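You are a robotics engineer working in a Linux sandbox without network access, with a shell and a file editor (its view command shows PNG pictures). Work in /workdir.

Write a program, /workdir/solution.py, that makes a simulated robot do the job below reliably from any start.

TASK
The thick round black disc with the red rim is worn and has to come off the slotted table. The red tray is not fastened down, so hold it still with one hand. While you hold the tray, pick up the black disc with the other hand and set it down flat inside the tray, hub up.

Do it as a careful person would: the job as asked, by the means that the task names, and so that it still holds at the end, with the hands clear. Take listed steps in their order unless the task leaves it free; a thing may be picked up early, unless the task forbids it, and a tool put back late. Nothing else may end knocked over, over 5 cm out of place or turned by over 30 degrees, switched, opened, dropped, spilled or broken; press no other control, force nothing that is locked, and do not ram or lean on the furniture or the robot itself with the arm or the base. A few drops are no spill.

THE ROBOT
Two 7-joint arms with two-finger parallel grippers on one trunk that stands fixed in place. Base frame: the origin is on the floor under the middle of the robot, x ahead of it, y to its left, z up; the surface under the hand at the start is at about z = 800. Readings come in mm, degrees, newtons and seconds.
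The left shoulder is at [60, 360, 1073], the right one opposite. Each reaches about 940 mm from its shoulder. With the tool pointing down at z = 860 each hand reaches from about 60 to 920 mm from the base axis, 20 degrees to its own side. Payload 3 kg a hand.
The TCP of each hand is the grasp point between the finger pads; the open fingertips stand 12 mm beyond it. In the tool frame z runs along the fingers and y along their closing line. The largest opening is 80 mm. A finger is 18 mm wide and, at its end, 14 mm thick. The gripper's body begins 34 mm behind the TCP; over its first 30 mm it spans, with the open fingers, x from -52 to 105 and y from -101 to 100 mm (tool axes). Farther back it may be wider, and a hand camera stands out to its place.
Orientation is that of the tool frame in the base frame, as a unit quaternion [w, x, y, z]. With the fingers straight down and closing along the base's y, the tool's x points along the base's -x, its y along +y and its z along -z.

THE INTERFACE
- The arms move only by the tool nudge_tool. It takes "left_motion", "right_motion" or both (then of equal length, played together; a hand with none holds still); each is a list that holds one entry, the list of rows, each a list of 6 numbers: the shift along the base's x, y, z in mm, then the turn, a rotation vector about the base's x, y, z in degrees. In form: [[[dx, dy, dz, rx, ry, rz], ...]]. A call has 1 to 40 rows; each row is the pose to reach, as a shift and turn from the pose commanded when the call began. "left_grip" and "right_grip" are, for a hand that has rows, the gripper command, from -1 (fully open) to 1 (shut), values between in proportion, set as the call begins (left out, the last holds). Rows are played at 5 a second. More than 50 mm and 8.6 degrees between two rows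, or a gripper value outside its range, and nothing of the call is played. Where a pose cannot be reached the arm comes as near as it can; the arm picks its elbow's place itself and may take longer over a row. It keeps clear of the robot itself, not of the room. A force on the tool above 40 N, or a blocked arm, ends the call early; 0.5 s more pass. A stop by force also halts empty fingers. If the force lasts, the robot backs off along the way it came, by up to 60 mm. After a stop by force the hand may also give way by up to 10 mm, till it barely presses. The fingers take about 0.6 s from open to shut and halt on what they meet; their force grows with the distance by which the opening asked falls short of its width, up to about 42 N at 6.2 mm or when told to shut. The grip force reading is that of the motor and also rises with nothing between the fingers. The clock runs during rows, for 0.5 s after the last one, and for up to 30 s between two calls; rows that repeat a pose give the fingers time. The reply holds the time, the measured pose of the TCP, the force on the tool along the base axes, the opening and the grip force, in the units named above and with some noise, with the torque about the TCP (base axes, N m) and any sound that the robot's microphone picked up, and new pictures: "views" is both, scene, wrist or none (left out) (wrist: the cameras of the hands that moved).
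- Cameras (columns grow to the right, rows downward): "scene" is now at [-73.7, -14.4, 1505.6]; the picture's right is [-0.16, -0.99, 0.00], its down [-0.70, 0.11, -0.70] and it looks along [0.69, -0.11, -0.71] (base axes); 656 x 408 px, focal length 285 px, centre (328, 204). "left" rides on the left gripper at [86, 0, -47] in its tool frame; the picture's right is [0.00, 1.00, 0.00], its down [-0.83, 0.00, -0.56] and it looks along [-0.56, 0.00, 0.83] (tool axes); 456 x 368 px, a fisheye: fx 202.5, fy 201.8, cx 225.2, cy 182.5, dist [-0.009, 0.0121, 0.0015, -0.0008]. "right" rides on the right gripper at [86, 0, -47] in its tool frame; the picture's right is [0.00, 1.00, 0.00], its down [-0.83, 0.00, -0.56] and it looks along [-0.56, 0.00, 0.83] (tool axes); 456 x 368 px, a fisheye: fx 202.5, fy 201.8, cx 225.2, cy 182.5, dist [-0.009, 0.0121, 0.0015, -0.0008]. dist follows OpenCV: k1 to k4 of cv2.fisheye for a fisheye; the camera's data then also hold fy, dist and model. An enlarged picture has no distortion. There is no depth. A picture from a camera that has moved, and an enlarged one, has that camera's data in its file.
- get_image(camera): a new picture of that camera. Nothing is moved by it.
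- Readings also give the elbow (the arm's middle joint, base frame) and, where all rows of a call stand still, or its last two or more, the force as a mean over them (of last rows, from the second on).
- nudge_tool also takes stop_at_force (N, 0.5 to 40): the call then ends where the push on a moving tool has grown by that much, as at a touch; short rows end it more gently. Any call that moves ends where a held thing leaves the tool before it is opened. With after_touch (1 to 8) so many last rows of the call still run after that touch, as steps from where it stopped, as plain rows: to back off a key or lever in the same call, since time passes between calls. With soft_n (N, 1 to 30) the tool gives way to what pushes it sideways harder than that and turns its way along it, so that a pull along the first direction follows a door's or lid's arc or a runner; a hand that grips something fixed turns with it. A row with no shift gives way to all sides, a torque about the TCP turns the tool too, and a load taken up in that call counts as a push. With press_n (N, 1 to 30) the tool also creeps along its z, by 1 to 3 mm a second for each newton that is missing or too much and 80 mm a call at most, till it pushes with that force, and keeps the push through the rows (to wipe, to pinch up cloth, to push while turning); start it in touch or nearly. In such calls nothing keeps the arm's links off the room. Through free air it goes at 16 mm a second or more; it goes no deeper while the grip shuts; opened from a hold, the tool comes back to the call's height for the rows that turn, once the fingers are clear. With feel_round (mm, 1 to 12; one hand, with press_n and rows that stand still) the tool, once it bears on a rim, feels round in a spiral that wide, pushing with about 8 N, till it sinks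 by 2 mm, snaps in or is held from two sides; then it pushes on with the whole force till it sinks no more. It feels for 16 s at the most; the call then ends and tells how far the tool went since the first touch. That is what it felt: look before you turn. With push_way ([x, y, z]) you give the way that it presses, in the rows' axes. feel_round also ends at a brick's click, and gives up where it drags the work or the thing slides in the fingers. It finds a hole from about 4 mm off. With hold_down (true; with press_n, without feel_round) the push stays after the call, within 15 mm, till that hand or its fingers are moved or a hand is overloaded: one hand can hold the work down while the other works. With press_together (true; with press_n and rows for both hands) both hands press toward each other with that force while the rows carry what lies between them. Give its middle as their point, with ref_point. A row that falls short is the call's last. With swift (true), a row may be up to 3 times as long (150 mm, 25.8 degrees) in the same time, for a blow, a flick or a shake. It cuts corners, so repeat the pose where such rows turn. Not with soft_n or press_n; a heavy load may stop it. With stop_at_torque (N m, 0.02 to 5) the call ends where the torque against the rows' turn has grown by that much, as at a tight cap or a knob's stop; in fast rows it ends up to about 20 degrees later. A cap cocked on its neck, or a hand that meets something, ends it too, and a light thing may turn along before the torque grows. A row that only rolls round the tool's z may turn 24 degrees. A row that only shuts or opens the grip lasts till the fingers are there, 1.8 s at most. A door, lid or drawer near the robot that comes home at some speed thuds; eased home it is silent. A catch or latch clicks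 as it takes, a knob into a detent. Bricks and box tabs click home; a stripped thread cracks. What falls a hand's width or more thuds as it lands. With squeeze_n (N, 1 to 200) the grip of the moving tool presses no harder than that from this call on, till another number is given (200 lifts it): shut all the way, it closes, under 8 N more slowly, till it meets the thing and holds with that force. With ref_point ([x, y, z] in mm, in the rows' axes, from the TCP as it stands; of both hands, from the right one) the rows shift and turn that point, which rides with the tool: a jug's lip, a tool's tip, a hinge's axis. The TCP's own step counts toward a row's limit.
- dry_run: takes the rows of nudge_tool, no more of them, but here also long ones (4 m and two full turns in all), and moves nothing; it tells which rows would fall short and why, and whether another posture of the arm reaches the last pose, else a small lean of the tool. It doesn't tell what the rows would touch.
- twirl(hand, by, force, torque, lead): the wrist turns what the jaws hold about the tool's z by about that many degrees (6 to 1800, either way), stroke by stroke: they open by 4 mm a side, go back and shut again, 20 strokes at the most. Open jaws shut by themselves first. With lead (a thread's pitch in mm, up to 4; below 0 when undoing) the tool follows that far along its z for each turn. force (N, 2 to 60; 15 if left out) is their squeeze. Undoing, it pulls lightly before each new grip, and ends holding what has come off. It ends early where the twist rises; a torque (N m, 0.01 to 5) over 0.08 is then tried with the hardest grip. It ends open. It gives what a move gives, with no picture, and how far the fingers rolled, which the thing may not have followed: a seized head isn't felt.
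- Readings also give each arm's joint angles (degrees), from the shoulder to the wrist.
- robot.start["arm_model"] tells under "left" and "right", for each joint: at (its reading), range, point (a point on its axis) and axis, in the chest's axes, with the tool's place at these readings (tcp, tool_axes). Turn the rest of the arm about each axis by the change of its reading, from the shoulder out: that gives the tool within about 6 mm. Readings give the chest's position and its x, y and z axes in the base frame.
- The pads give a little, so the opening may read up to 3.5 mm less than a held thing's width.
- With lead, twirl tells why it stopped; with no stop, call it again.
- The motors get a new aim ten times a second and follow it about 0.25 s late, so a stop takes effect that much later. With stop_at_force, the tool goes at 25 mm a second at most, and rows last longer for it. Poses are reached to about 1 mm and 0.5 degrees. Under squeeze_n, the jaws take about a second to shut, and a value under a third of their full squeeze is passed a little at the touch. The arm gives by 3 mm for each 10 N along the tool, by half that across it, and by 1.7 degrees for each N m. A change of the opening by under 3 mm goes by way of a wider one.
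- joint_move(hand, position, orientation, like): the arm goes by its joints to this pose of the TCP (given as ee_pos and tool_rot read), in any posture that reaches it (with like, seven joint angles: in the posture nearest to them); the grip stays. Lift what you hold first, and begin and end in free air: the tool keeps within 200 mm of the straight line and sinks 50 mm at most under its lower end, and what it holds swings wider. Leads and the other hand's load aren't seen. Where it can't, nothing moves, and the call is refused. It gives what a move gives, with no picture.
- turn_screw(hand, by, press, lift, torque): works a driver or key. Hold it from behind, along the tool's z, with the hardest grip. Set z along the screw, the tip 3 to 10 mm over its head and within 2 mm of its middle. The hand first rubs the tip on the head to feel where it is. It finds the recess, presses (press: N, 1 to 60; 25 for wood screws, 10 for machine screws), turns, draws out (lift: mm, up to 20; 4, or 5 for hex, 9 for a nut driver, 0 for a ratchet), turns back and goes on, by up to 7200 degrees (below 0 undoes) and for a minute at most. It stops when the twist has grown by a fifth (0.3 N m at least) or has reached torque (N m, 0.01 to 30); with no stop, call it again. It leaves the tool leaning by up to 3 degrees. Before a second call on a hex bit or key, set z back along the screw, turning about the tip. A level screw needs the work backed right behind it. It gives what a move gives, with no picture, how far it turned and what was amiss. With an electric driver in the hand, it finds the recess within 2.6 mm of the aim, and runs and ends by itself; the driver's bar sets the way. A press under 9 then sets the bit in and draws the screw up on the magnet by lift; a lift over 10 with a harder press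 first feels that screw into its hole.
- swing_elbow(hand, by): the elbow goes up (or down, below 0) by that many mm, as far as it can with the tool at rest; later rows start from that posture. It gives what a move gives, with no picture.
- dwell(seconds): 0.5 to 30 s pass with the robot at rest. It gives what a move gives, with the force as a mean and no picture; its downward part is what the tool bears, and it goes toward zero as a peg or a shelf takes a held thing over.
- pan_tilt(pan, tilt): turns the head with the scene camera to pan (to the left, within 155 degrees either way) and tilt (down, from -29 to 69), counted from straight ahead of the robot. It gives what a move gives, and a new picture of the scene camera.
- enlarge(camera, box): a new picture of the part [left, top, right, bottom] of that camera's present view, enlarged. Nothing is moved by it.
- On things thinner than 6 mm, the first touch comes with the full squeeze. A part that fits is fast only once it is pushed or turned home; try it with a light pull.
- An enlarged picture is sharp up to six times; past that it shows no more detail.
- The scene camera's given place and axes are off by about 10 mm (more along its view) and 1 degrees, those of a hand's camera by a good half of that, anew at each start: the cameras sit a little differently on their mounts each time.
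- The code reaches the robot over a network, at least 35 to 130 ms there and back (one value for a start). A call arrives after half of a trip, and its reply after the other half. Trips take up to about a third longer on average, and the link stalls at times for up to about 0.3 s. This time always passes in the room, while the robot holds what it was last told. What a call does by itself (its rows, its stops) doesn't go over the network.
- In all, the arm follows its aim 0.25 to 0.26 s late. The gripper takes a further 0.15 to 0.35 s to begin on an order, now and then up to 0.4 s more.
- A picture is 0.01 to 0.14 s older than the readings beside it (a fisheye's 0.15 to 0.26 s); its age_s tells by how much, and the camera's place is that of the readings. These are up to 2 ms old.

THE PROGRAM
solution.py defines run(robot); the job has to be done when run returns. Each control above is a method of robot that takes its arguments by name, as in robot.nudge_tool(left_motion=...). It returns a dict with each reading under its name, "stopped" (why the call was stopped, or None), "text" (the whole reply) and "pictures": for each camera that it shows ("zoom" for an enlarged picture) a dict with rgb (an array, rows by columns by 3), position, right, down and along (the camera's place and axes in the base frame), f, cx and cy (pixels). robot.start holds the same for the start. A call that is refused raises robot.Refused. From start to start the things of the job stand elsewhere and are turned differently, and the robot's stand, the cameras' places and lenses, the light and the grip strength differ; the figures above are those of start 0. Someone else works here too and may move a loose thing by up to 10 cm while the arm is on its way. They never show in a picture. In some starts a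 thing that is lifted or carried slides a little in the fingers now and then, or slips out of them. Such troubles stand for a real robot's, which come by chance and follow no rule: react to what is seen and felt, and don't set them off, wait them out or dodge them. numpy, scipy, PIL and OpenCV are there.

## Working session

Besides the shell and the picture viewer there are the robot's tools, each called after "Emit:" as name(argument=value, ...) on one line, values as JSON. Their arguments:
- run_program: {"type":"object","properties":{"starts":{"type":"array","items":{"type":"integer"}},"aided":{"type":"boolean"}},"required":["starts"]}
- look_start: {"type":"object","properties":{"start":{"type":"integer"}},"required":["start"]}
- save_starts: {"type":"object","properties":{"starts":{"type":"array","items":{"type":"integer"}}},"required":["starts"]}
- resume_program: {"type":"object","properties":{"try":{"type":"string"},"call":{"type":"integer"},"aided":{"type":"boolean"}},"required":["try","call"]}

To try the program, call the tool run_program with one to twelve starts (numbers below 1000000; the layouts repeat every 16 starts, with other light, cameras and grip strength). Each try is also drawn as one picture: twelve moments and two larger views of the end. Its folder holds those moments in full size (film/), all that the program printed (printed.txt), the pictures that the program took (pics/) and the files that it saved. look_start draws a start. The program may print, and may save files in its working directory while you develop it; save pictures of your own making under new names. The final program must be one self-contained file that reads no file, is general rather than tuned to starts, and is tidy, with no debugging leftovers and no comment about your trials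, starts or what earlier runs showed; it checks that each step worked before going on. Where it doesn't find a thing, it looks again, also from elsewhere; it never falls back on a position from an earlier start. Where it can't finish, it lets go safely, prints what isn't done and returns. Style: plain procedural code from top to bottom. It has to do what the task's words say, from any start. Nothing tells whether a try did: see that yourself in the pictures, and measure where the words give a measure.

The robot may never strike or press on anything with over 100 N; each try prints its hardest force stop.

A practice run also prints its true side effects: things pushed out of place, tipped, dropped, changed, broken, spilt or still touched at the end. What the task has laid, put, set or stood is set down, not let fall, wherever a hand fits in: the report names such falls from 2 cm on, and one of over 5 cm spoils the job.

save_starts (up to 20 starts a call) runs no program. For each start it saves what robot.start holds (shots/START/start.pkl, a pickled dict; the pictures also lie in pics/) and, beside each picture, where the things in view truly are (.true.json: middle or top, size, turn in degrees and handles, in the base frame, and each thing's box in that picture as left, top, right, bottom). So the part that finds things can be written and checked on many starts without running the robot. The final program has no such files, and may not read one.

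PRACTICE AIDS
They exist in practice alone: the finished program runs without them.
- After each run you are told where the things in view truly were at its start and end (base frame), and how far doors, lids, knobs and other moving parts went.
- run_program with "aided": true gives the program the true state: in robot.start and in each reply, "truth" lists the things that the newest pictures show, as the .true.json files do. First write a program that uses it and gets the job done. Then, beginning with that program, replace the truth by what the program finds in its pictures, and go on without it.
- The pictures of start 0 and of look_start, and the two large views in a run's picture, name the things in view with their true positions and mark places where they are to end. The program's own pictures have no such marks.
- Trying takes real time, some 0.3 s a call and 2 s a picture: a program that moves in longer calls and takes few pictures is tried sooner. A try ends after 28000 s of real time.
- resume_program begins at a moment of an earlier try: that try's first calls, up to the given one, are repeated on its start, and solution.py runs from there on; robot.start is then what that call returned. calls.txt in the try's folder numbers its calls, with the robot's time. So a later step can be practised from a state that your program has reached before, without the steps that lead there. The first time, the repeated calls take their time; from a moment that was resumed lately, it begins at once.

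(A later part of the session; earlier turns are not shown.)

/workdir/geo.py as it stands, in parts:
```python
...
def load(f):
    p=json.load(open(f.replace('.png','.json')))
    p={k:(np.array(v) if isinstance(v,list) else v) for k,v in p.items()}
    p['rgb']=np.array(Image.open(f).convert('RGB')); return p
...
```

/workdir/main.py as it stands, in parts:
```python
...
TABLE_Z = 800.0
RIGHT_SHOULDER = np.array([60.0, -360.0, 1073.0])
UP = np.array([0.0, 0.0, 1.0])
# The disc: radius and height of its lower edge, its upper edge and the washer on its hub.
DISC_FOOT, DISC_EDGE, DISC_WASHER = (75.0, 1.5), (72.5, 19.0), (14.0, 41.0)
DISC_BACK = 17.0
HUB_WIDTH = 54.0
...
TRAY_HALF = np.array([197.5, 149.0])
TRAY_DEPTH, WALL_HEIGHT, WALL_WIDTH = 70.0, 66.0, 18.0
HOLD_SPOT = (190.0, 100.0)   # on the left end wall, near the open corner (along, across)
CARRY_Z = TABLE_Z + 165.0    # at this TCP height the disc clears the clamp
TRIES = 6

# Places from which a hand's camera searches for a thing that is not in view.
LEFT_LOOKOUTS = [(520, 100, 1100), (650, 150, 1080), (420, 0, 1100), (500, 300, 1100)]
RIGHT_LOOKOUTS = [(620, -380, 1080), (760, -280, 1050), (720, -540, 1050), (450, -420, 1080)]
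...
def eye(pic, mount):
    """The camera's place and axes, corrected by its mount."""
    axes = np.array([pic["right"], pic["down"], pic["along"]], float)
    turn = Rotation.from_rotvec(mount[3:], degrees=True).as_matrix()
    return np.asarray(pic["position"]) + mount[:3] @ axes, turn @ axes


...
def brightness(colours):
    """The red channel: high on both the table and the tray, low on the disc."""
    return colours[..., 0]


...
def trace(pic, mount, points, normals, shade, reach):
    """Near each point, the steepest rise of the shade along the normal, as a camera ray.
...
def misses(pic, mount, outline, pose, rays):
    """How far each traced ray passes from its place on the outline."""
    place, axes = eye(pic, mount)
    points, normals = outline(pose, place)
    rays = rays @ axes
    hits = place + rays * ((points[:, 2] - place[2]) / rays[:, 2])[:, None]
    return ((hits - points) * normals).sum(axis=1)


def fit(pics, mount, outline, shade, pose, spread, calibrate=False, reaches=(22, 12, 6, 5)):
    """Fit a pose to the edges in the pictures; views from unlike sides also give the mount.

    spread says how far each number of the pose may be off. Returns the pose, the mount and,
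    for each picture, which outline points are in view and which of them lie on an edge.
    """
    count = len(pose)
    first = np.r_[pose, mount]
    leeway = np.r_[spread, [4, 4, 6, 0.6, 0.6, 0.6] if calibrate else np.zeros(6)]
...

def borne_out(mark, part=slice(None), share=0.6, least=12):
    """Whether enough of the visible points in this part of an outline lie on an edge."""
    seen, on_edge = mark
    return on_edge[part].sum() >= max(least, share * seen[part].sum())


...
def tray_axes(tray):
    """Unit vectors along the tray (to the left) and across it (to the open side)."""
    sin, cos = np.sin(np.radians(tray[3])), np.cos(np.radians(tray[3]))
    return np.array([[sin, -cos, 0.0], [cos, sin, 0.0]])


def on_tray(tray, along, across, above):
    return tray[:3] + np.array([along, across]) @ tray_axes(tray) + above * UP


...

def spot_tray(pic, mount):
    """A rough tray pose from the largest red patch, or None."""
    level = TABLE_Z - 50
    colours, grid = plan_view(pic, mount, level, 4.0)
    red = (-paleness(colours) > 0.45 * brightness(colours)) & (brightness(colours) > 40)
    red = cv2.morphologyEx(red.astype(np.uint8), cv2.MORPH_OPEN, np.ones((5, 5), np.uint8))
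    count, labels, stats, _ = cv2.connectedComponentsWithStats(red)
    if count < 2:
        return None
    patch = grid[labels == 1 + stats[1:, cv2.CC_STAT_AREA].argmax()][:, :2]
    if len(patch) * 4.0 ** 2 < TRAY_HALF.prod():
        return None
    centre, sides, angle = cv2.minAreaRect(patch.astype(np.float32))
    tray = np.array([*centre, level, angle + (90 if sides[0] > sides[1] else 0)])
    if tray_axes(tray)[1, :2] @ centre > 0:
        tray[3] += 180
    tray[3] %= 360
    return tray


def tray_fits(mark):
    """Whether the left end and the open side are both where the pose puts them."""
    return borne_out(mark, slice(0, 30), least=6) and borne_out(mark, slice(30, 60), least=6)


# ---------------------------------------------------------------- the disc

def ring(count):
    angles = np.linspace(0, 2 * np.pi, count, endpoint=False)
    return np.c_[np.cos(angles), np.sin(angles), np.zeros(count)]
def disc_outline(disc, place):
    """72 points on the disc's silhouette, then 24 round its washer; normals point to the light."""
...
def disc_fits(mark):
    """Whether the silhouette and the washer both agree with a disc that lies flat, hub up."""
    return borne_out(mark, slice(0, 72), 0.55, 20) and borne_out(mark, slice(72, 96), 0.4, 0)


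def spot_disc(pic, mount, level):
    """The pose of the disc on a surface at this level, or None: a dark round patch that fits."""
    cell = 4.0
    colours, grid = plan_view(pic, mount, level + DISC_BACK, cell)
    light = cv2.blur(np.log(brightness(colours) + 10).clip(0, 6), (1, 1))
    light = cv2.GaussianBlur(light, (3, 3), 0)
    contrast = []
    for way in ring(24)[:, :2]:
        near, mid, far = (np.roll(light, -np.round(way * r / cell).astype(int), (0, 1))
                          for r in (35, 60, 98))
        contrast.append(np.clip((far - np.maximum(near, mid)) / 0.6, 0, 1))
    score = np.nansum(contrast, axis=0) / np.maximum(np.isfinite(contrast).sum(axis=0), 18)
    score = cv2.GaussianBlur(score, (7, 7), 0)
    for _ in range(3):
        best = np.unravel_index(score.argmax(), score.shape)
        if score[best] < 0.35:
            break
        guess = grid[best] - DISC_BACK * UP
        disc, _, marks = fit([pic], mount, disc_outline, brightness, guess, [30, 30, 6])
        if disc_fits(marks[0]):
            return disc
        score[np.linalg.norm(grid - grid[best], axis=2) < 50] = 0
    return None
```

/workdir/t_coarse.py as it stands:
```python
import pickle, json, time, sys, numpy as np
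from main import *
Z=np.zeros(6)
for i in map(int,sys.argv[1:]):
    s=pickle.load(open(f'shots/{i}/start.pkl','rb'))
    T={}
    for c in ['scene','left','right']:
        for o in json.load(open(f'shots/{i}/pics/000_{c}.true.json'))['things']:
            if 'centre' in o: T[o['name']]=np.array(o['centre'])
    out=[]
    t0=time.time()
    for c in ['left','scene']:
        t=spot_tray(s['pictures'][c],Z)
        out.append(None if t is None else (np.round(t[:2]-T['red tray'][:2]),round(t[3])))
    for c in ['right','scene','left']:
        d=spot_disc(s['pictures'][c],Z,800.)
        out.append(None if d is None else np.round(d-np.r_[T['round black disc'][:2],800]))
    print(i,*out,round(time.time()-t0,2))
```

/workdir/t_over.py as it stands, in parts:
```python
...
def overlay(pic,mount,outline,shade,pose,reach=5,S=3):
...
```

View /workdir/pics/a.png

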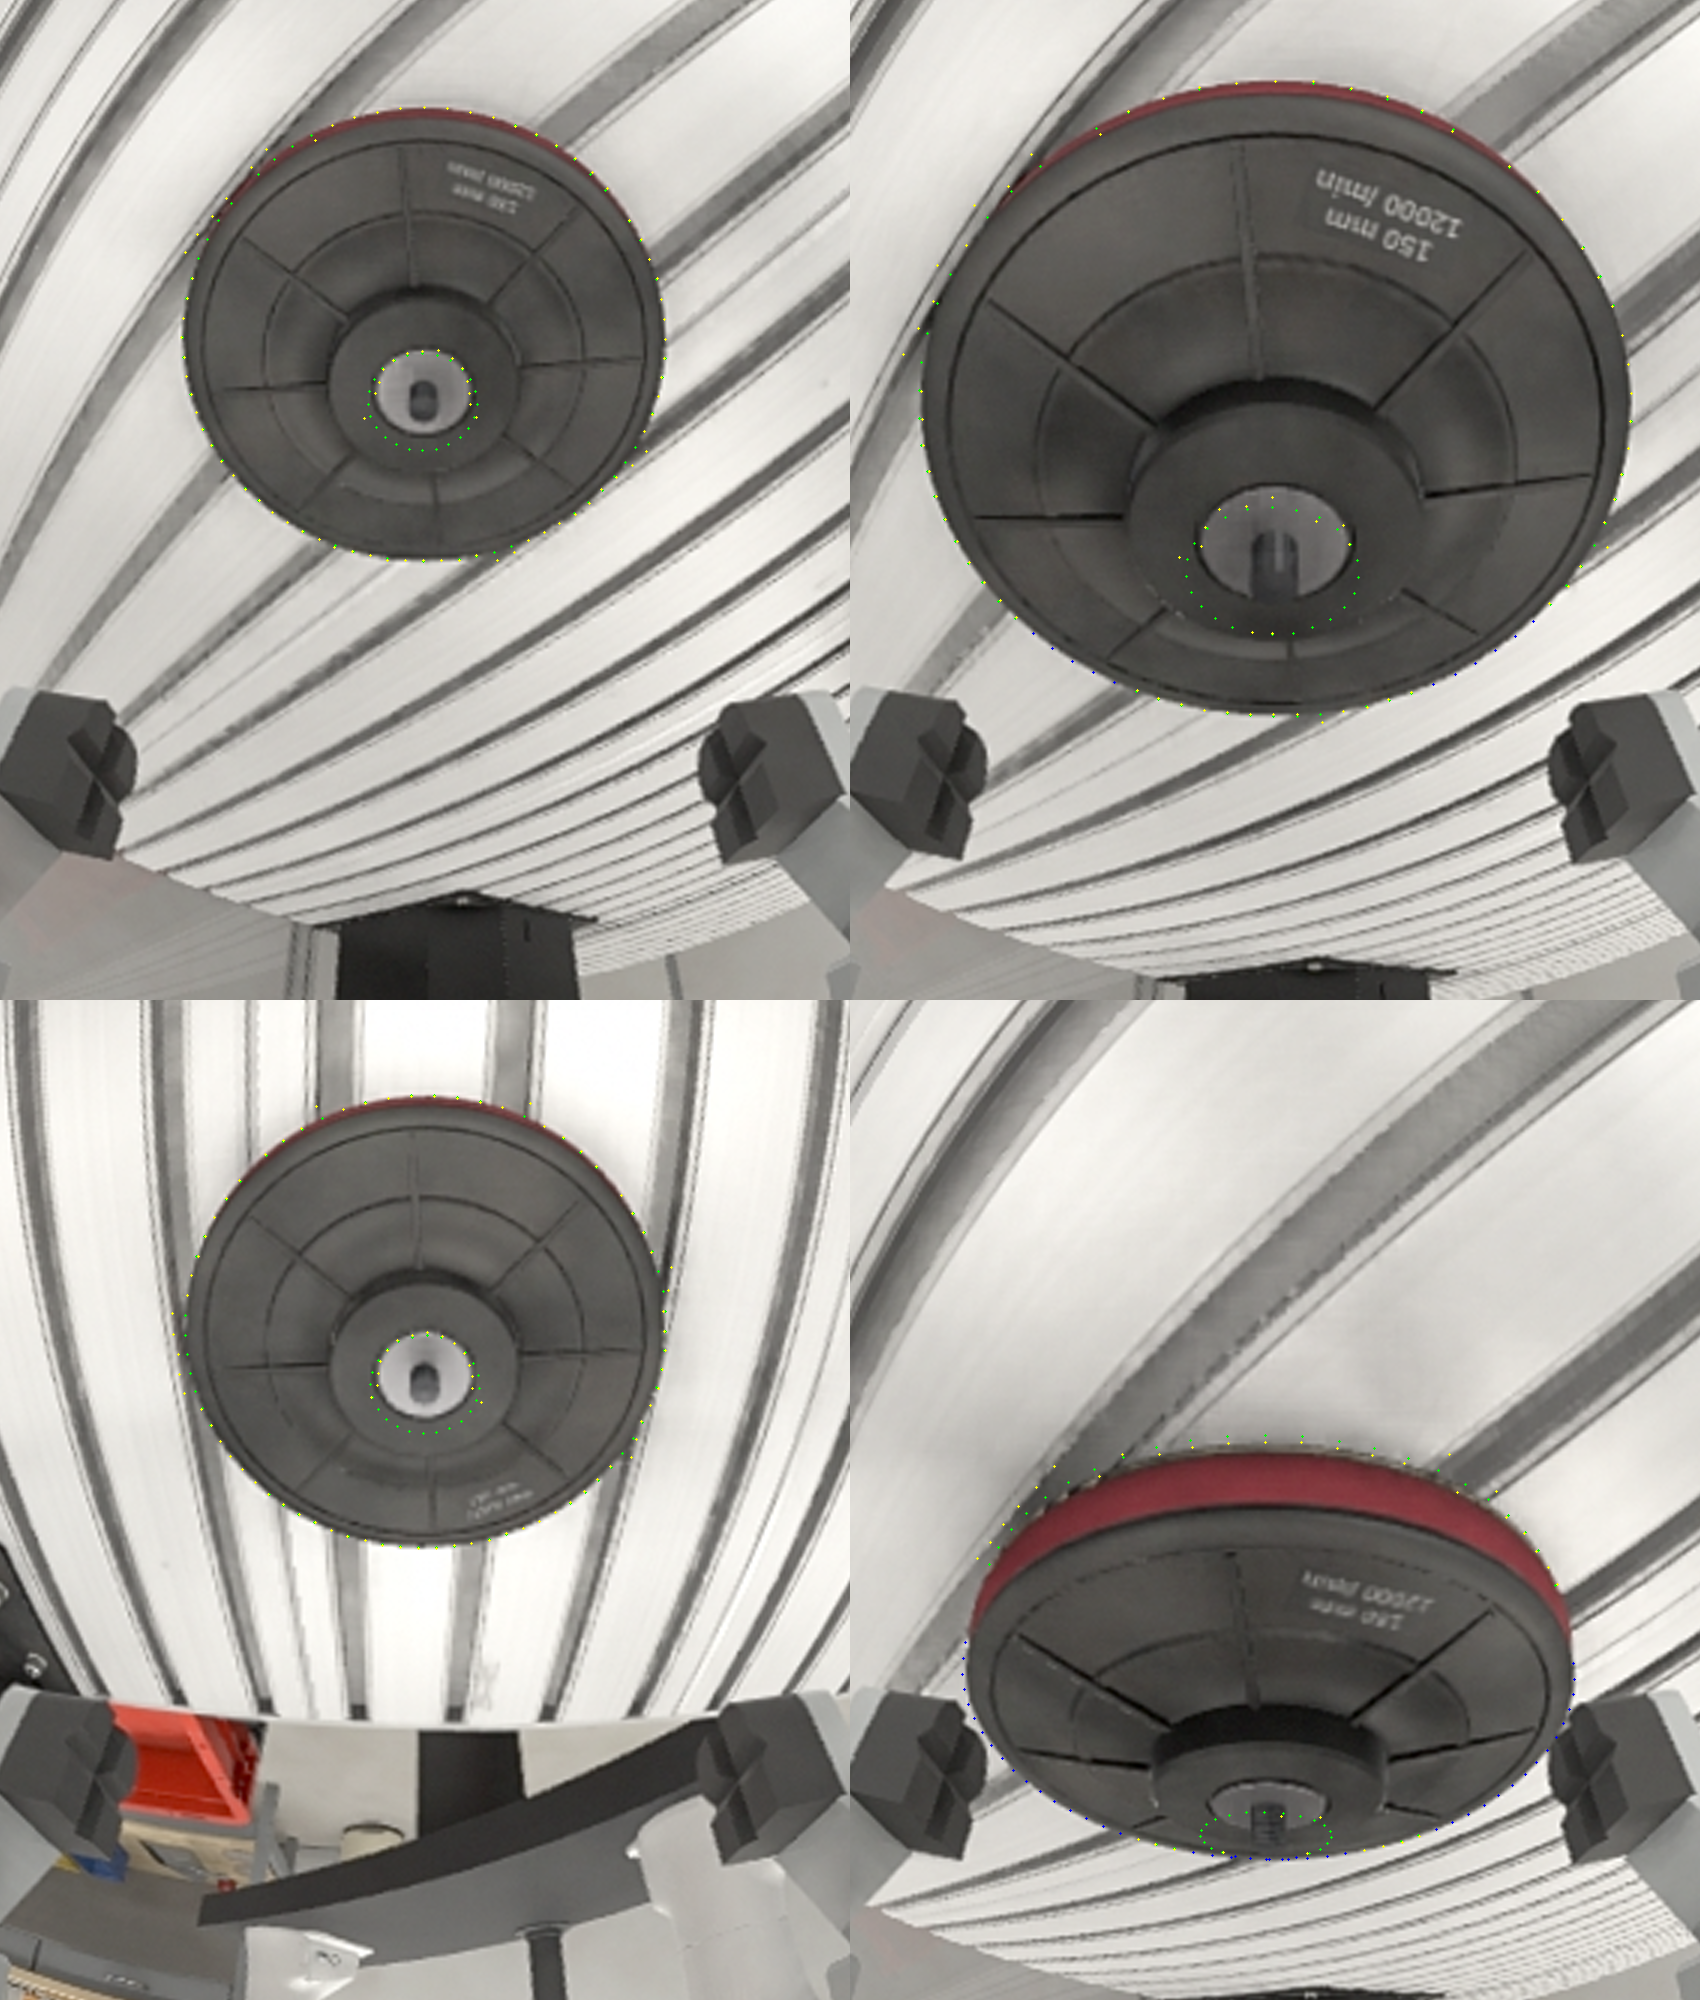

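```bash
cd /workdir; sed -i 's|    return ((hits - points) \* normals).sum(axis=1)|    return ((hits - points) * normals).sum(axis=1) / np.linalg.norm(normals, axis=1)|' main.py
cat > t_dims.py <<'EOF'
import main, geo, numpy as np
from main import *
from t_over import overlay
from PIL import Image
def dims(sets,x):
  for reach in (12,8,5,4,4):
    def setd(x):
        main.DISC_FOOT=(x[0],1.5); main.DISC_EDGE=(x[1],x[2]); main.DISC_WASHER=(x[3],x[4])
    setd(x)
    tr=[[trace(p,x[5+8*k+2:5+8*k+8],*disc_outline(np.r_[x[5+8*k:5+8*k+2],800],eye(p,x[5+8*k+2:5+8*k+8])[0]),brightness,reach) for p in pics] for k,pics in enumerate(sets)]
    def f(x):
        setd(x); r=[[(x[0]-74.8)*20]]
        for k,pics in enumerate(sets):
            d=np.r_[x[5+8*k:5+8*k+2],800]; m=x[5+8*k+2:5+8*k+8]
            r+=[misses(p,m,disc_outline,d,t[0])[t[2]] for p,t in zip(pics,tr[k])]+[m/[10,10,20,1,1,1]]
        return np.concatenate(r)
    o=least_squares(f,x,loss='cauchy',f_scale=reach/8); x=o.x
    print(np.round(x,2),np.median(np.abs(o.fun)))
  setd(x); return x
A=[geo.load(f) for f in ['runs/003_start0/pics/001_right.png','runs/003_start0/pics/002_right.png','runs/004_start0/pics/013_right.png','runs/003_start0/pics/004_right.png','runs/003_start0/pics/009_right.png','runs/004_start0/pics/030_right.png','runs/003_start0/pics/006_right.png']]
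import glob
B=[geo.load(f) for f in sorted(glob.glob('runs/006_start15/pics/*_right.png'))[0:5]]
x=dims([A,B],np.array([75,72,17,12.5,38, 640,-503,1,3,15,0,0,0, 936,-361,0,0,0,0,0,0.]))
ims=[overlay(p,x[7:13],disc_outline,brightness,np.r_[x[5:7],800],S=2)[0:700,150:750] for p in [A[1],A[5],A[6]]]+[overlay(p,x[15:21],disc_outline,brightness,np.r_[x[13:15],800],S=2)[0:700,150:750] for p in B[1:4]]
Image.fromarray(np.vstack([np.hstack(ims[:3]),np.hstack(ims[3:])])).save('pics/a.png')
EOF
python3 t_dims.py
```

```text
[ 7.4800e+01  7.2530e+01  1.6400e+01  1.1740e+01  3.7340e+01  6.3884e+02
 -5.0229e+02  1.8900e+00  6.9300e+00  2.4730e+01  2.0000e-02  1.7000e-01
  1.0000e-01  9.3439e+02 -3.6130e+02 -2.5000e-01  6.5000e-01 -7.6800e+00
 -3.9000e-01  5.5000e-01 -5.1000e-01] 0.48200637746616526
[ 7.4790e+01  7.2340e+01  1.6710e+01  1.2160e+01  3.3350e+01  6.3866e+02
 -5.0230e+02  2.2400e+00  6.8100e+00  2.5110e+01  1.1000e-01  2.6000e-01
 -5.0000e-02  9.3546e+02 -3.6177e+02  5.2000e-01 -1.7700e+00 -6.2200e+00
 -1.2000e-01  6.2000e-01 -8.1000e-01] 0.29513659209028686
[ 7.4800e+01  7.2250e+01  1.6540e+01  1.2300e+01  3.1860e+01  6.3864e+02
 -5.0228e+02  2.2600e+00  6.7300e+00  2.5210e+01  9.0000e-02  2.9000e-01
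 -8.0000e-02  9.3569e+02 -3.6226e+02  1.2900e+00 -2.4200e+00 -5.4400e+00
 -5.0000e-02  6.9000e-01 -1.0100e+00] 0.2523419976768254
[ 7.4800e+01  7.2230e+01  1.6560e+01  1.2370e+01  3.1450e+01  6.3864e+02
 -5.0225e+02  2.2900e+00  6.6300e+00  2.5170e+01  1.1000e-01  2.9000e-01
 -8.0000e-02  9.3526e+02 -3.6241e+02  1.4900e+00 -1.9500e+00 -5.1500e+00
 -9.0000e-02  7.0000e-01 -1.0300e+00] 0.23520948080819448
[ 7.4800e+01  7.2220e+01  1.6530e+01  1.2380e+01  3.1310e+01  6.3863e+02
 -5.0224e+02  2.3400e+00  6.4900e+00  2.5210e+01  1.5000e-01  3.1000e-01
 -1.1000e-01  9.3566e+02 -3.6238e+02  1.4000e+00 -2.5400e+00 -5.1100e+00
 -2.0000e-02  6.9000e-01 -9.9000e-01] 0.23779827332254483
```

View /workdir/pics/a.png

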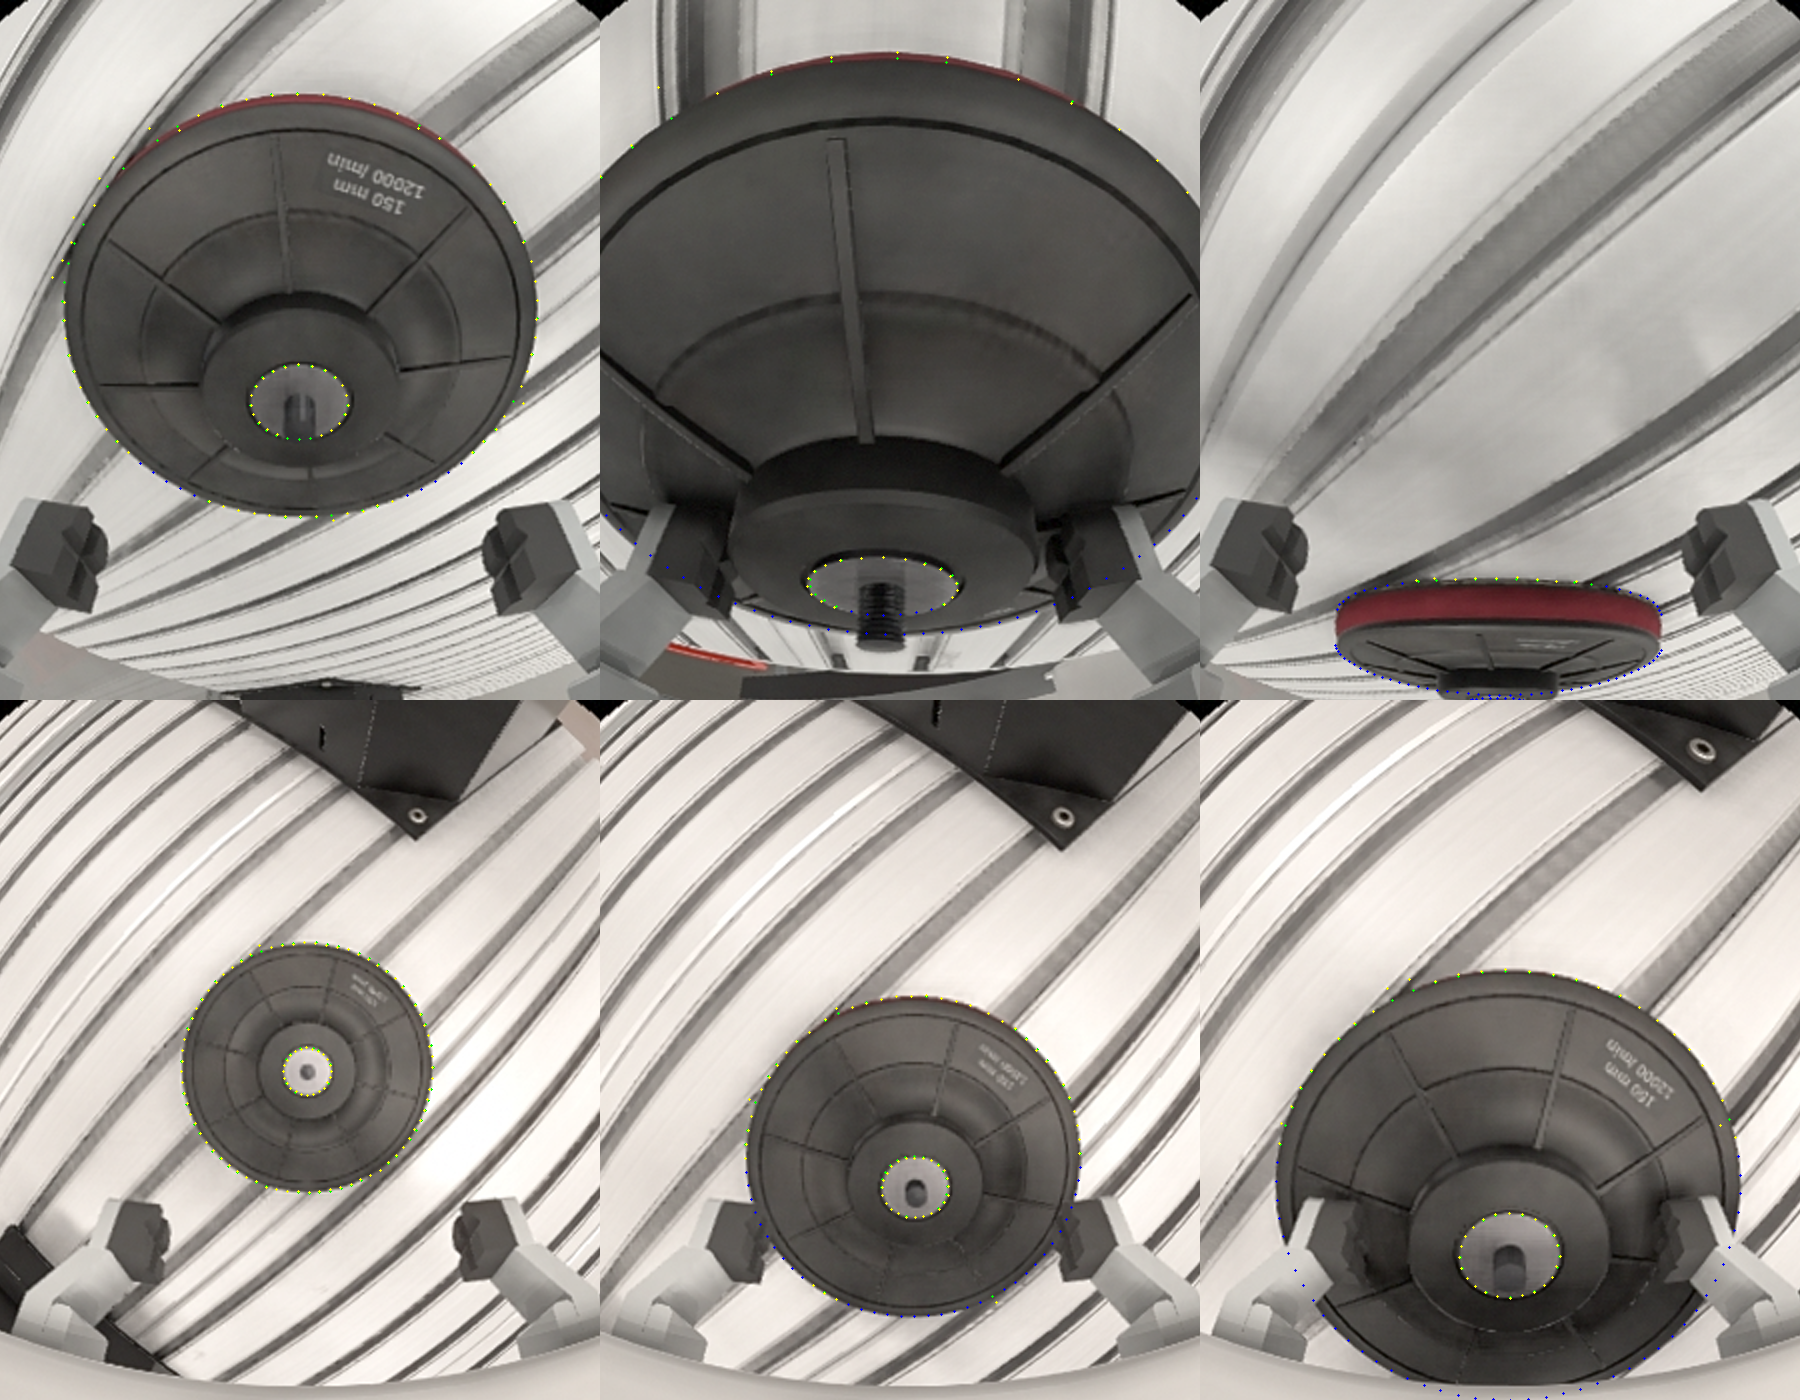

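```bash
cd /workdir; python3 - <<'EOF'
s=open('main.py').read()
s=s.replace("(75.0, 1.5), (72.5, 19.0), (14.0, 41.0)","(74.8, 1.5), (72.2, 16.5), (12.4, 31.3)")
a=s.index("def fit(");b=s.index("def borne_out")
s=s[:a]+'''def fit(pics, guesses, mount, outline, shade, spread, pose=None, reaches=(22, 12, 6, 5)):
    """Fit one pose to the edges in the pictures, starting from a guess for each picture.

    Several pictures, taken with the hand turned differently, also give the mount. spread says
    how far each number may be from the expected pose. Returns the pose, the mount and, for
    each picture, which outline points are in view and which of them lie on an edge.
    """
    expected = np.r_[guesses[0] if pose is None else pose, mount]
    leeway = np.r_[spread, MOUNT_SPREAD if len(pics) > 1 else np.zeros(6)]
    free = leeway > 0
    change = np.zeros(free.sum())

    def unpack(change):
        values = expected.copy()
        values[free] += change * leeway[free]
        return values[:-6], values[-6:]

    def errors(change):
        pose, mount = unpack(change)
        off = np.concatenate([misses(pic, mount, outline, pose, rays)[found]
                              for pic, (rays, _, found) in zip(pics, traces)])
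        damped = np.sign(off) * np.sqrt(np.log1p((off / (reach / 5)) ** 2)) * reach / 5
        return np.r_[0.7 * damped, change]

    for reach in reaches:
        traces = [trace(pic, mount, *outline(guess, eye(pic, mount)[0]), shade, reach)
                  for pic, guess in zip(pics, guesses)]
        change = least_squares(errors, change, max_nfev=25).x
        pose, mount = unpack(change)
        guesses = [pose] * len(pics)
    marks = [(seen, found & (np.abs(misses(pic, mount, outline, pose, rays)) < 2.0))
             for pic, (rays, seen, found) in zip(pics, traces)]
    return pose, mount, marks


'''+s[b:]
s=s.replace("fit([pic], mount, disc_outline, brightness, guess, [30, 30, 6])","fit([pic], [guess], mount, disc_outline, brightness, [30, 30, 15])")
s=s.replace('''    light = cv2.blur(np.log(brightness(colours) + 10).clip(0, 6), (1, 1))
    light = cv2.GaussianBlur(light, (3, 3), 0)
''','''    light = cv2.GaussianBlur(np.log(brightness(colours) + 10), (3, 3), 0)
''')
s=s.replace("TRIES = 6\n","TRIES = 6\nMOUNT_SPREAD = [4.0, 4.0, 12.0, 0.6, 0.6, 0.6]\n")
s=s.replace('''    tray[3] %= 360
    return tray
''','''    tray[3] %= 360
    return tray
''')
s=s.replace('''def spot_tray(pic, mount):''','''def rough_tray(pic, mount):''')
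s=s.replace('''

# ---------------------------------------------------------------- the disc
''','''

def spot_tray(pic, mount):
    """The pose of the tray in a picture from above it, or None."""
    guess = rough_tray(pic, mount)
    if guess is None:
        return None
    tray, _, marks = fit([pic], [guess], mount, tray_outline, paleness, [30, 30, 20, 5],
                         reaches=(35, 15, 6, 5))
    return tray if tray_fits(marks[0]) else None


# ---------------------------------------------------------------- the disc
''')
s+='''

# ---------------------------------------------------------------- moving

def attitude(yaw, lean):
    """Fingers down, turned by yaw about the vertical; a lean raises the camera's side."""
    return Rotation.from_euler("ZY", [yaw, 180 + lean], degrees=True)


def tcp(now, hand):
    return np.array(now[hand + "_ee_pos"], float)


def move(robot, now, hand, place, angles=None, step=35.0, **options):
    """Move a hand straight to a place and a (yaw, lean). Returns whether it got there."""
    held = Rotation.from_quat(np.roll(now[hand + "_tool_rot"], -1))
    axes = held.as_matrix()
    yaw = (np.degrees(np.arctan2(-axes[0, 1], axes[1, 1])) + 120) % 360 - 120
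    first = np.array([yaw, np.degrees(np.arcsin(axes[2, 0]))])
    turn = np.zeros(2) if angles is None else np.asarray(angles) - first
    shift = place - tcp(now, hand)
    count = int(min(38, 1 + max(np.linalg.norm(shift) / step, np.linalg.norm(turn) / 7.5)))
    rows = []
    for part in np.r_[np.arange(1, count + 1) / count, 1, 1]:
        spin = (attitude(*(first + part * turn)) * held.inv()).as_rotvec(degrees=True)
        rows.append(np.r_[part * shift, spin].tolist())
    now.update(robot.nudge_tool(**{hand + "_motion": [rows]}, **options))
    return not now["stopped"] and np.linalg.norm(tcp(now, hand) - place) < 8


def rise(robot, now, hand, height, step=25.0):
    """Go straight up to this height, unless the hand is above it already."""
    lack = height - tcp(now, hand)[2]
    return lack < 5 or move(robot, now, hand, tcp(now, hand) + lack * UP, step=step)


def look(robot, now, hand, place, angles=None):
    """Move a hand and return its camera's picture from there."""
    move(robot, now, hand, np.asarray(place, float), angles, views="wrist")
    return now["pictures"][hand]


def set_grip(robot, now, hand, grip, **options):
    """Open (-1) or shut (1) the fingers, with the hand at rest."""
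    now.update(robot.nudge_tool(**{hand + "_motion": [[[0.0] * 6] * 6], hand + "_grip": grip},
                                **options))


def holds(now, hand, width):
    return abs(now[hand + "_opening"] - width) < 6 and now[hand + "_finger_force"] > 5


def in_reach(place, yaw, lean):
    """Whether the right arm gets its TCP there without being fully stretched."""
    fingers = attitude(yaw, lean).apply(UP)
    back = RIGHT_SHOULDER - (place - 207 * fingers)
    along = back @ fingers
    return np.hypot(along, np.linalg.norm(back - along * fingers) - 88) < 705


def drawn_in(place, yaw, lean):
    """The place, moved towards the right shoulder till it is in reach."""
    way = (RIGHT_SHOULDER - place) * [1, 1, 0]
    while not in_reach(place, yaw, lean):
        place = place + 10 * way / np.linalg.norm(way)
    return place


# ---------------------------------------------------------------- holding the tray

def find_tray(robot, now):
    """A rough pose of the tray, from the pictures at hand or else from the lookouts."""
    for pic in now["pictures"].values():
        tray = rough_tray(pic, np.zeros(6))
        if tray is not None:
            return tray
    for place in LEFT_LOOKOUTS:
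        tray = rough_tray(look(robot, now, "left", place, (0, 0)), np.zeros(6))
        if tray is not None:
            return tray
    return None


def measure_tray(robot, now, tray):
    """The tray's pose and the left camera's mount from two views above it, or None."""
    pics, guesses = [], []
    for along, across, angles in ((40, 30, (tray[3] - 135, 0)), (20, 20, (tray[3] - 225, 25))):
        pics.append(look(robot, now, "left", on_tray(tray, along, across, 270), angles))
        guesses.append(spot_tray(pics[-1], np.zeros(6)))
        if guesses[-1] is None:
            return None
    tray, mount, marks = fit(pics, guesses, np.zeros(6), tray_outline, paleness, [30, 30, 30, 5])
    return (tray, mount) if all(tray_fits(mark) for mark in marks) else None


def follow_tray(pic, mount, tray):
    """The tray's pose brought up to date, or None if it is no longer about there."""
    moved, _, marks = fit([pic], [tray], mount, tray_outline, paleness, [5, 5, 0, 1],
                          reaches=(12, 6, 5))
    return moved if tray_fits(marks[0]) else None


def grip_tray(robot, now, tray, mount):
    """Pinch the tray's left end wall. Returns the pose of the held tray, or None."""
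    angles = (tray[3] - 180, 0)
    move(robot, now, "left", on_tray(tray, *HOLD_SPOT, 200), angles, left_grip=-1)
    pic = look(robot, now, "left", on_tray(tray, *HOLD_SPOT, 55), angles)
    tray = follow_tray(pic, mount, tray)
    if tray is None:
        return None
    spot = on_tray(tray, *HOLD_SPOT, -9)
    if not move(robot, now, "left", spot, angles, stop_at_force=4):
        return None
    move(robot, now, "left", spot, angles)
    set_grip(robot, now, "left", 1, squeeze_n=30, views="wrist")
    if not holds(now, "left", WALL_WIDTH):
        return None
    return follow_tray(now["pictures"]["left"], mount, tray)


def release_tray(robot, now):
    set_grip(robot, now, "left", -1)
    rise(robot, now, "left", TABLE_Z + 200)


def hold_tray(robot, now):
    """Find the tray and take hold of it. Returns its pose and the left mount, or None."""
    for _ in range(TRIES):
        rough = find_tray(robot, now)
        if rough is None:
            return None
        measured = measure_tray(robot, now, rough)
        if measured is None:
            continue
        tray = grip_tray(robot, now, *measured)
        if tray is not None:
            return tray, measured[1]
        release_tray(robot, now)
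        look(robot, now, "left", LEFT_LOOKOUTS[0], (0, 0))
    return None


# ---------------------------------------------------------------- moving the disc

def inside(tray, disc):
    """Whether a disc with this pose lies on the tray's floor."""
    offset = disc - on_tray(tray, 0, 0, -TRAY_DEPTH)
    return abs(offset[2]) < 15 and (np.abs(tray_axes(tray) @ offset) < TRAY_HALF - 85).all()


def find_disc(robot, now, mount, tray):
    """The disc on the table or in the tray, from where the hand is or else from the lookouts."""
    rise(robot, now, "right", CARRY_Z)
    views = [(tcp(now, "right"), None)] + [(place, (0, 0)) for place in RIGHT_LOOKOUTS]
    views.append((on_tray(tray, -70, 20, 260), (0, 0)))
    for place, angles in views:
        pic = look(robot, now, "right", place, angles)
        for level in (TABLE_Z, tray[2] - TRAY_DEPTH):
            disc = spot_disc(pic, mount, level)
            if disc is not None and (abs(disc[2] - TABLE_Z) < 45 or inside(tray, disc)):
                return disc
    return None


def grip_angles(disc, tray):
    """The (yaw, lean) pairs that reach the hub, best first.

    Upright is best, and with the camera pointing away from the clamp at the table's edge.
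    """
    pairs = []
    for yaw in tray[3] + np.array([0, 45, -45, 22, -90]):
        leans = [lean for lean in range(0, 41, 5)
                 if in_reach(disc + 30 * UP, yaw, lean) and in_reach(disc + 75 * UP, yaw, lean)]
        pairs += [(yaw, lean) for lean in leans[:1]]
    return sorted(pairs, key=lambda pair: pair[1])


def calibrate_right(robot, now, disc, angles):
    """The right camera's mount from two views of the disc on the table, or None."""
    pics, guesses = [], []
    for view in ((0, 0), angles):
        place = drawn_in(np.array([disc[0], disc[1], CARRY_Z]), *view)
        pics.append(look(robot, now, "right", place, view))
        disc = spot_disc(pics[-1], np.zeros(6), TABLE_Z)
        if disc is None:
            return None
        guesses.append(disc)
    disc, mount, marks = fit(pics, guesses, np.zeros(6), disc_outline, brightness, [30, 30, 2],
                             pose=np.array([disc[0], disc[1], TABLE_Z]))
    return (disc, mount) if all(disc_fits(mark) for mark in marks) else None


def follow_disc(pic, mount, disc):
    """The disc's pose brought up to date, or None if it is no longer about there."""
    moved, _, marks = fit([pic], [disc], mount, disc_outline, brightness, [10, 10, 3],
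                          reaches=(15, 8, 5))
    return moved if disc_fits(marks[0]) else None


def grip_disc(robot, now, disc, mount, angles):
    """Take the disc by its hub. Returns "held", "blocked" or "missed"."""
    above = drawn_in(np.array([disc[0], disc[1], CARRY_Z]), *angles)
    move(robot, now, "right", above, angles, right_grip=-1)
    if not move(robot, now, "right", disc + 75 * UP, angles, stop_at_force=4, views="wrist"):
        return "blocked"
    disc = follow_disc(now["pictures"]["right"], mount, disc)
    if disc is None:
        return "missed"
    move(robot, now, "right", disc + 62 * UP, angles)
    move(robot, now, "right", disc + 18 * UP, angles, step=3, stop_at_force=3, views="wrist")
    touch = tcp(now, "right")[2]
    disc = follow_disc(now["pictures"]["right"], mount, disc)
    if disc is None or np.linalg.norm((disc - tcp(now, "right"))[:2]) > 6:
        return "missed"
    if touch > disc[2] + DISC_BACK + 22:
        return "blocked"
    move(robot, now, "right", np.array([disc[0], disc[1], touch + 0.7]), angles)
    set_grip(robot, now, "right", 1)
    return "held" if holds(now, "right", HUB_WIDTH) else "missed"


def set_down(robot, now, spot, angles):
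    """Lower the held disc till it rests with the TCP at about this spot. True if it does."""
    if not move(robot, now, "right", spot + 20 * UP, angles, stop_at_force=5) and \\
            (tcp(now, "right")[2] > spot[2] + 30 or not holds(now, "right", HUB_WIDTH)):
        return False
    move(robot, now, "right", spot - 20 * UP, angles, step=3, stop_at_force=5)
    return bool(now["stopped"]) and abs(tcp(now, "right")[2] - spot[2]) < 16


def carry_to_tray(robot, now, tray, disc, angles):
    """Lift the disc, carry it over the clamp and set it on the tray's floor, then let go.

    If no spot in the tray can be reached, the disc is put back where it lay.
    """
    start = tcp(now, "right")
    above = drawn_in(np.array([start[0], start[1], CARRY_Z]), *angles)
    move(robot, now, "right", start + 80 * UP, angles, step=15)
    if holds(now, "right", HUB_WIDTH):
        move(robot, now, "right", above, angles, step=15)
    for along, across, twist in TRAY_SPOTS:
        if not holds(now, "right", HUB_WIDTH):
            break
        turned = (tray[3] + twist, angles[1])
        spot = on_tray(tray, along, across, start[2] - disc[2] - TRAY_DEPTH)
        rise(robot, now, "right", CARRY_Z)
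        if move(robot, now, "right", np.array([spot[0], spot[1], CARRY_Z]), turned, step=25) and \\
                set_down(robot, now, spot, turned):
            break
    else:
        if holds(now, "right", HUB_WIDTH):
            rise(robot, now, "right", CARRY_Z)
            move(robot, now, "right", above, angles, step=25)
            set_down(robot, now, start, angles)


def release_disc(robot, now):
    set_grip(robot, now, "right", -1)
    rise(robot, now, "right", CARRY_Z)


def move_disc(robot, now, tray):
    """Get the disc into the held tray. Returns what went wrong, or None."""
    mount, calibrated, blocked = np.zeros(6), False, 0
    for attempt in range(TRIES + 1):
        disc = find_disc(robot, now, mount, tray)
        if disc is None:
            return "no disc lying flat and hub up was found"
        if inside(tray, disc):
            return None
        if attempt == TRIES or not holds(now, "left", WALL_WIDTH):
            break
        choices = grip_angles(disc, tray)
        if not choices:
            return "the disc is out of reach"
        angles = choices[blocked % len(choices)]
        if not calibrated:
            measured = calibrate_right(robot, now, disc, angles)
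            if measured is None:
                continue
            (disc, mount), calibrated = measured, True
        outcome = grip_disc(robot, now, disc, mount, angles)
        blocked += outcome == "blocked"
        if outcome == "held":
            carry_to_tray(robot, now, tray, disc, angles)
        release_disc(robot, now)
    return "the disc could not be moved into the held tray"


def run(robot):
    now = dict(robot.start)
    held = hold_tray(robot, now)
    if held is None:
        print("Not done: the tray could not be found and held; the disc was left alone.")
        return
    tray, left_mount = held
    trouble = move_disc(robot, now, tray)
    move(robot, now, "right", np.array([520.0, -330.0, TABLE_Z + 250]), (90, 0))
    release_tray(robot, now)
    if trouble is None:
        pic = look(robot, now, "left", on_tray(tray, 0, 60, 250))
        disc = spot_disc(pic, left_mount, tray[2] - TRAY_DEPTH)
        if disc is None or not inside(tray, disc):
            trouble = "the last look did not show the disc flat in the tray"
    print(f"Not done: {trouble}." if trouble else "Done: the disc lies in the tray, hub up.")
'''
s=s.replace("CARRY_Z =","# Spots for the disc (along, across, twist of the hand), clear of the clamp and the left arm.\nTRAY_SPOTS = [(-52, 11, 45), (-68, 11, 45), (-55, 25, 0)]\nCARRY_Z =")
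open('main.py','w').write(s)
EOF
cat > devwrap.py <<'EOF'


# ---- development wrapper
_run = run
def _logged(name):
    f = globals()[name]
    def g(*a, **k):
        r = f(*a, **k)
        with np.printoptions(precision=1, suppress=True, linewidth=200):
            if name == "fit":
                print("     fit", a[3].__name__, r[0], r[1] if len(a[0]) > 1 else "", [(int(s[:-24].sum()), int(e[:-24].sum()), int(s[-24:].sum()), int(e[-24:].sum())) if len(s) == 96 else [(int(s[i:i+30].sum()), int(e[i:i+30].sum())) for i in (0, 30, 60)] for s, e in r[2]])
            else:
                print("==", name, r)
        return r
    globals()[name] = g
for _n in ("fit", "grip_disc", "set_down", "find_disc", "hold_tray"):
    _logged(_n)
def run(robot):
    class R:
        start = robot.start; Refused = robot.Refused; n = 0
        def __getattr__(self, name):
            def call(**k):
                r = getattr(robot, name)(**k); R.n += 1
                h = "left" if "left_motion" in k else "right"
                tr = [(o["centre"], o["tilt"]) for o in r.get("truth", []) if o["name"] == ("round black disc" if h == "right" else "red tray") and "centre" in o]
                ex = [l[:150] for l in r["text"].split("\n") if not l.startswith(("left_", "right_", "chest", "head", "t:")) and "allow" not in l]
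                print(R.n, r["t"], h, r[h + "_ee_pos"], "F", r.get(h + "_mean force", r[h + "_force"]), "op", r[h + "_opening"], r[h + "_finger_force"], tr[:1] or "", ex or "")
                return r
            return call
    _run(R())
EOF
sed -i 's/spot_tray(/rough_tray(/' t_coarse.py; python3 t_coarse.py $(seq 0 15); cat main.py devwrap.py > solution.py
```

```text
0 (array([-5., 10.]), 138) (array([13., -2.]), 137) [-21.  -1.  14.] [19. -7.  9.] None 1.32
1 (array([-9.,  1.]), 136) (array([ 9., -9.]), 136) [-2.  1.  4.] [ -6. -15.  32.] None 1.5
2 (array([-23.,  -0.]), 135) (array([-12.,  -8.]), 137) [-2.  2. -1.] [  8. -11.   4.] [-13. -10.  -9.] 0.7
3 (array([-6., 10.]), 137) (array([-19.,   4.]), 137) [-1.  6.  4.] None None 1.84
4 (array([-5., 12.]), 137) (array([-16.,   1.]), 137) [-5.  1.  5.] [13.  1. -3.] None 1.15
5 (array([-16.,   8.]), 136) (array([-32.,   7.]), 137) None None None 1.61
6 (array([-0.,  1.]), 137) (array([-23.,  19.]), 135) [ 5. -8.  4.] [ -9.  12. -10.] None 1.16
7 (array([-15.,   6.]), 137) (array([-15.,  -9.]), 137) [12.  4. -8.] [  4. -13.   1.] None 1.18
8 (array([-0.,  2.]), 137) (array([-49.,  17.]), 135) [ 5.  3. -3.] [-21.   9. -16.] None 1.25
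9 (array([-2., -1.]), 138) (array([-27.,   2.]), 138) None None None 1.54
10 (array([-9.,  5.]), 137) (array([-17.,  -1.]), 137) [  2.  -7. -25.] [11. -5. -7.] None 1.2
11 (array([-8.,  3.]), 137) (array([-25.,   4.]), 137) [-11.   6.  -5.] [ 2. -2. -0.] None 0.79
12 (array([-8., -1.]), 136) (array([-34.,   3.]), 137) [ -6.   2. -10.] [-5. -7. -8.] None 1.05
13 (array([-6.,  8.]), 137) (array([-21.,   7.]), 137) [  0. -11.   0.] [ 13.  -0. -17.] None 1.11
14 (array([-8.,  5.]), 137) (array([-34., -12.]), 137) [ 9. -4. -1.] [ -1. -24. -22.] None 1.03
15 (array([2., 4.]), 138) (array([-23.,  11.]), 137) [ 7.  7. -5.] [ 3.  2. -9.] None 1.03
```

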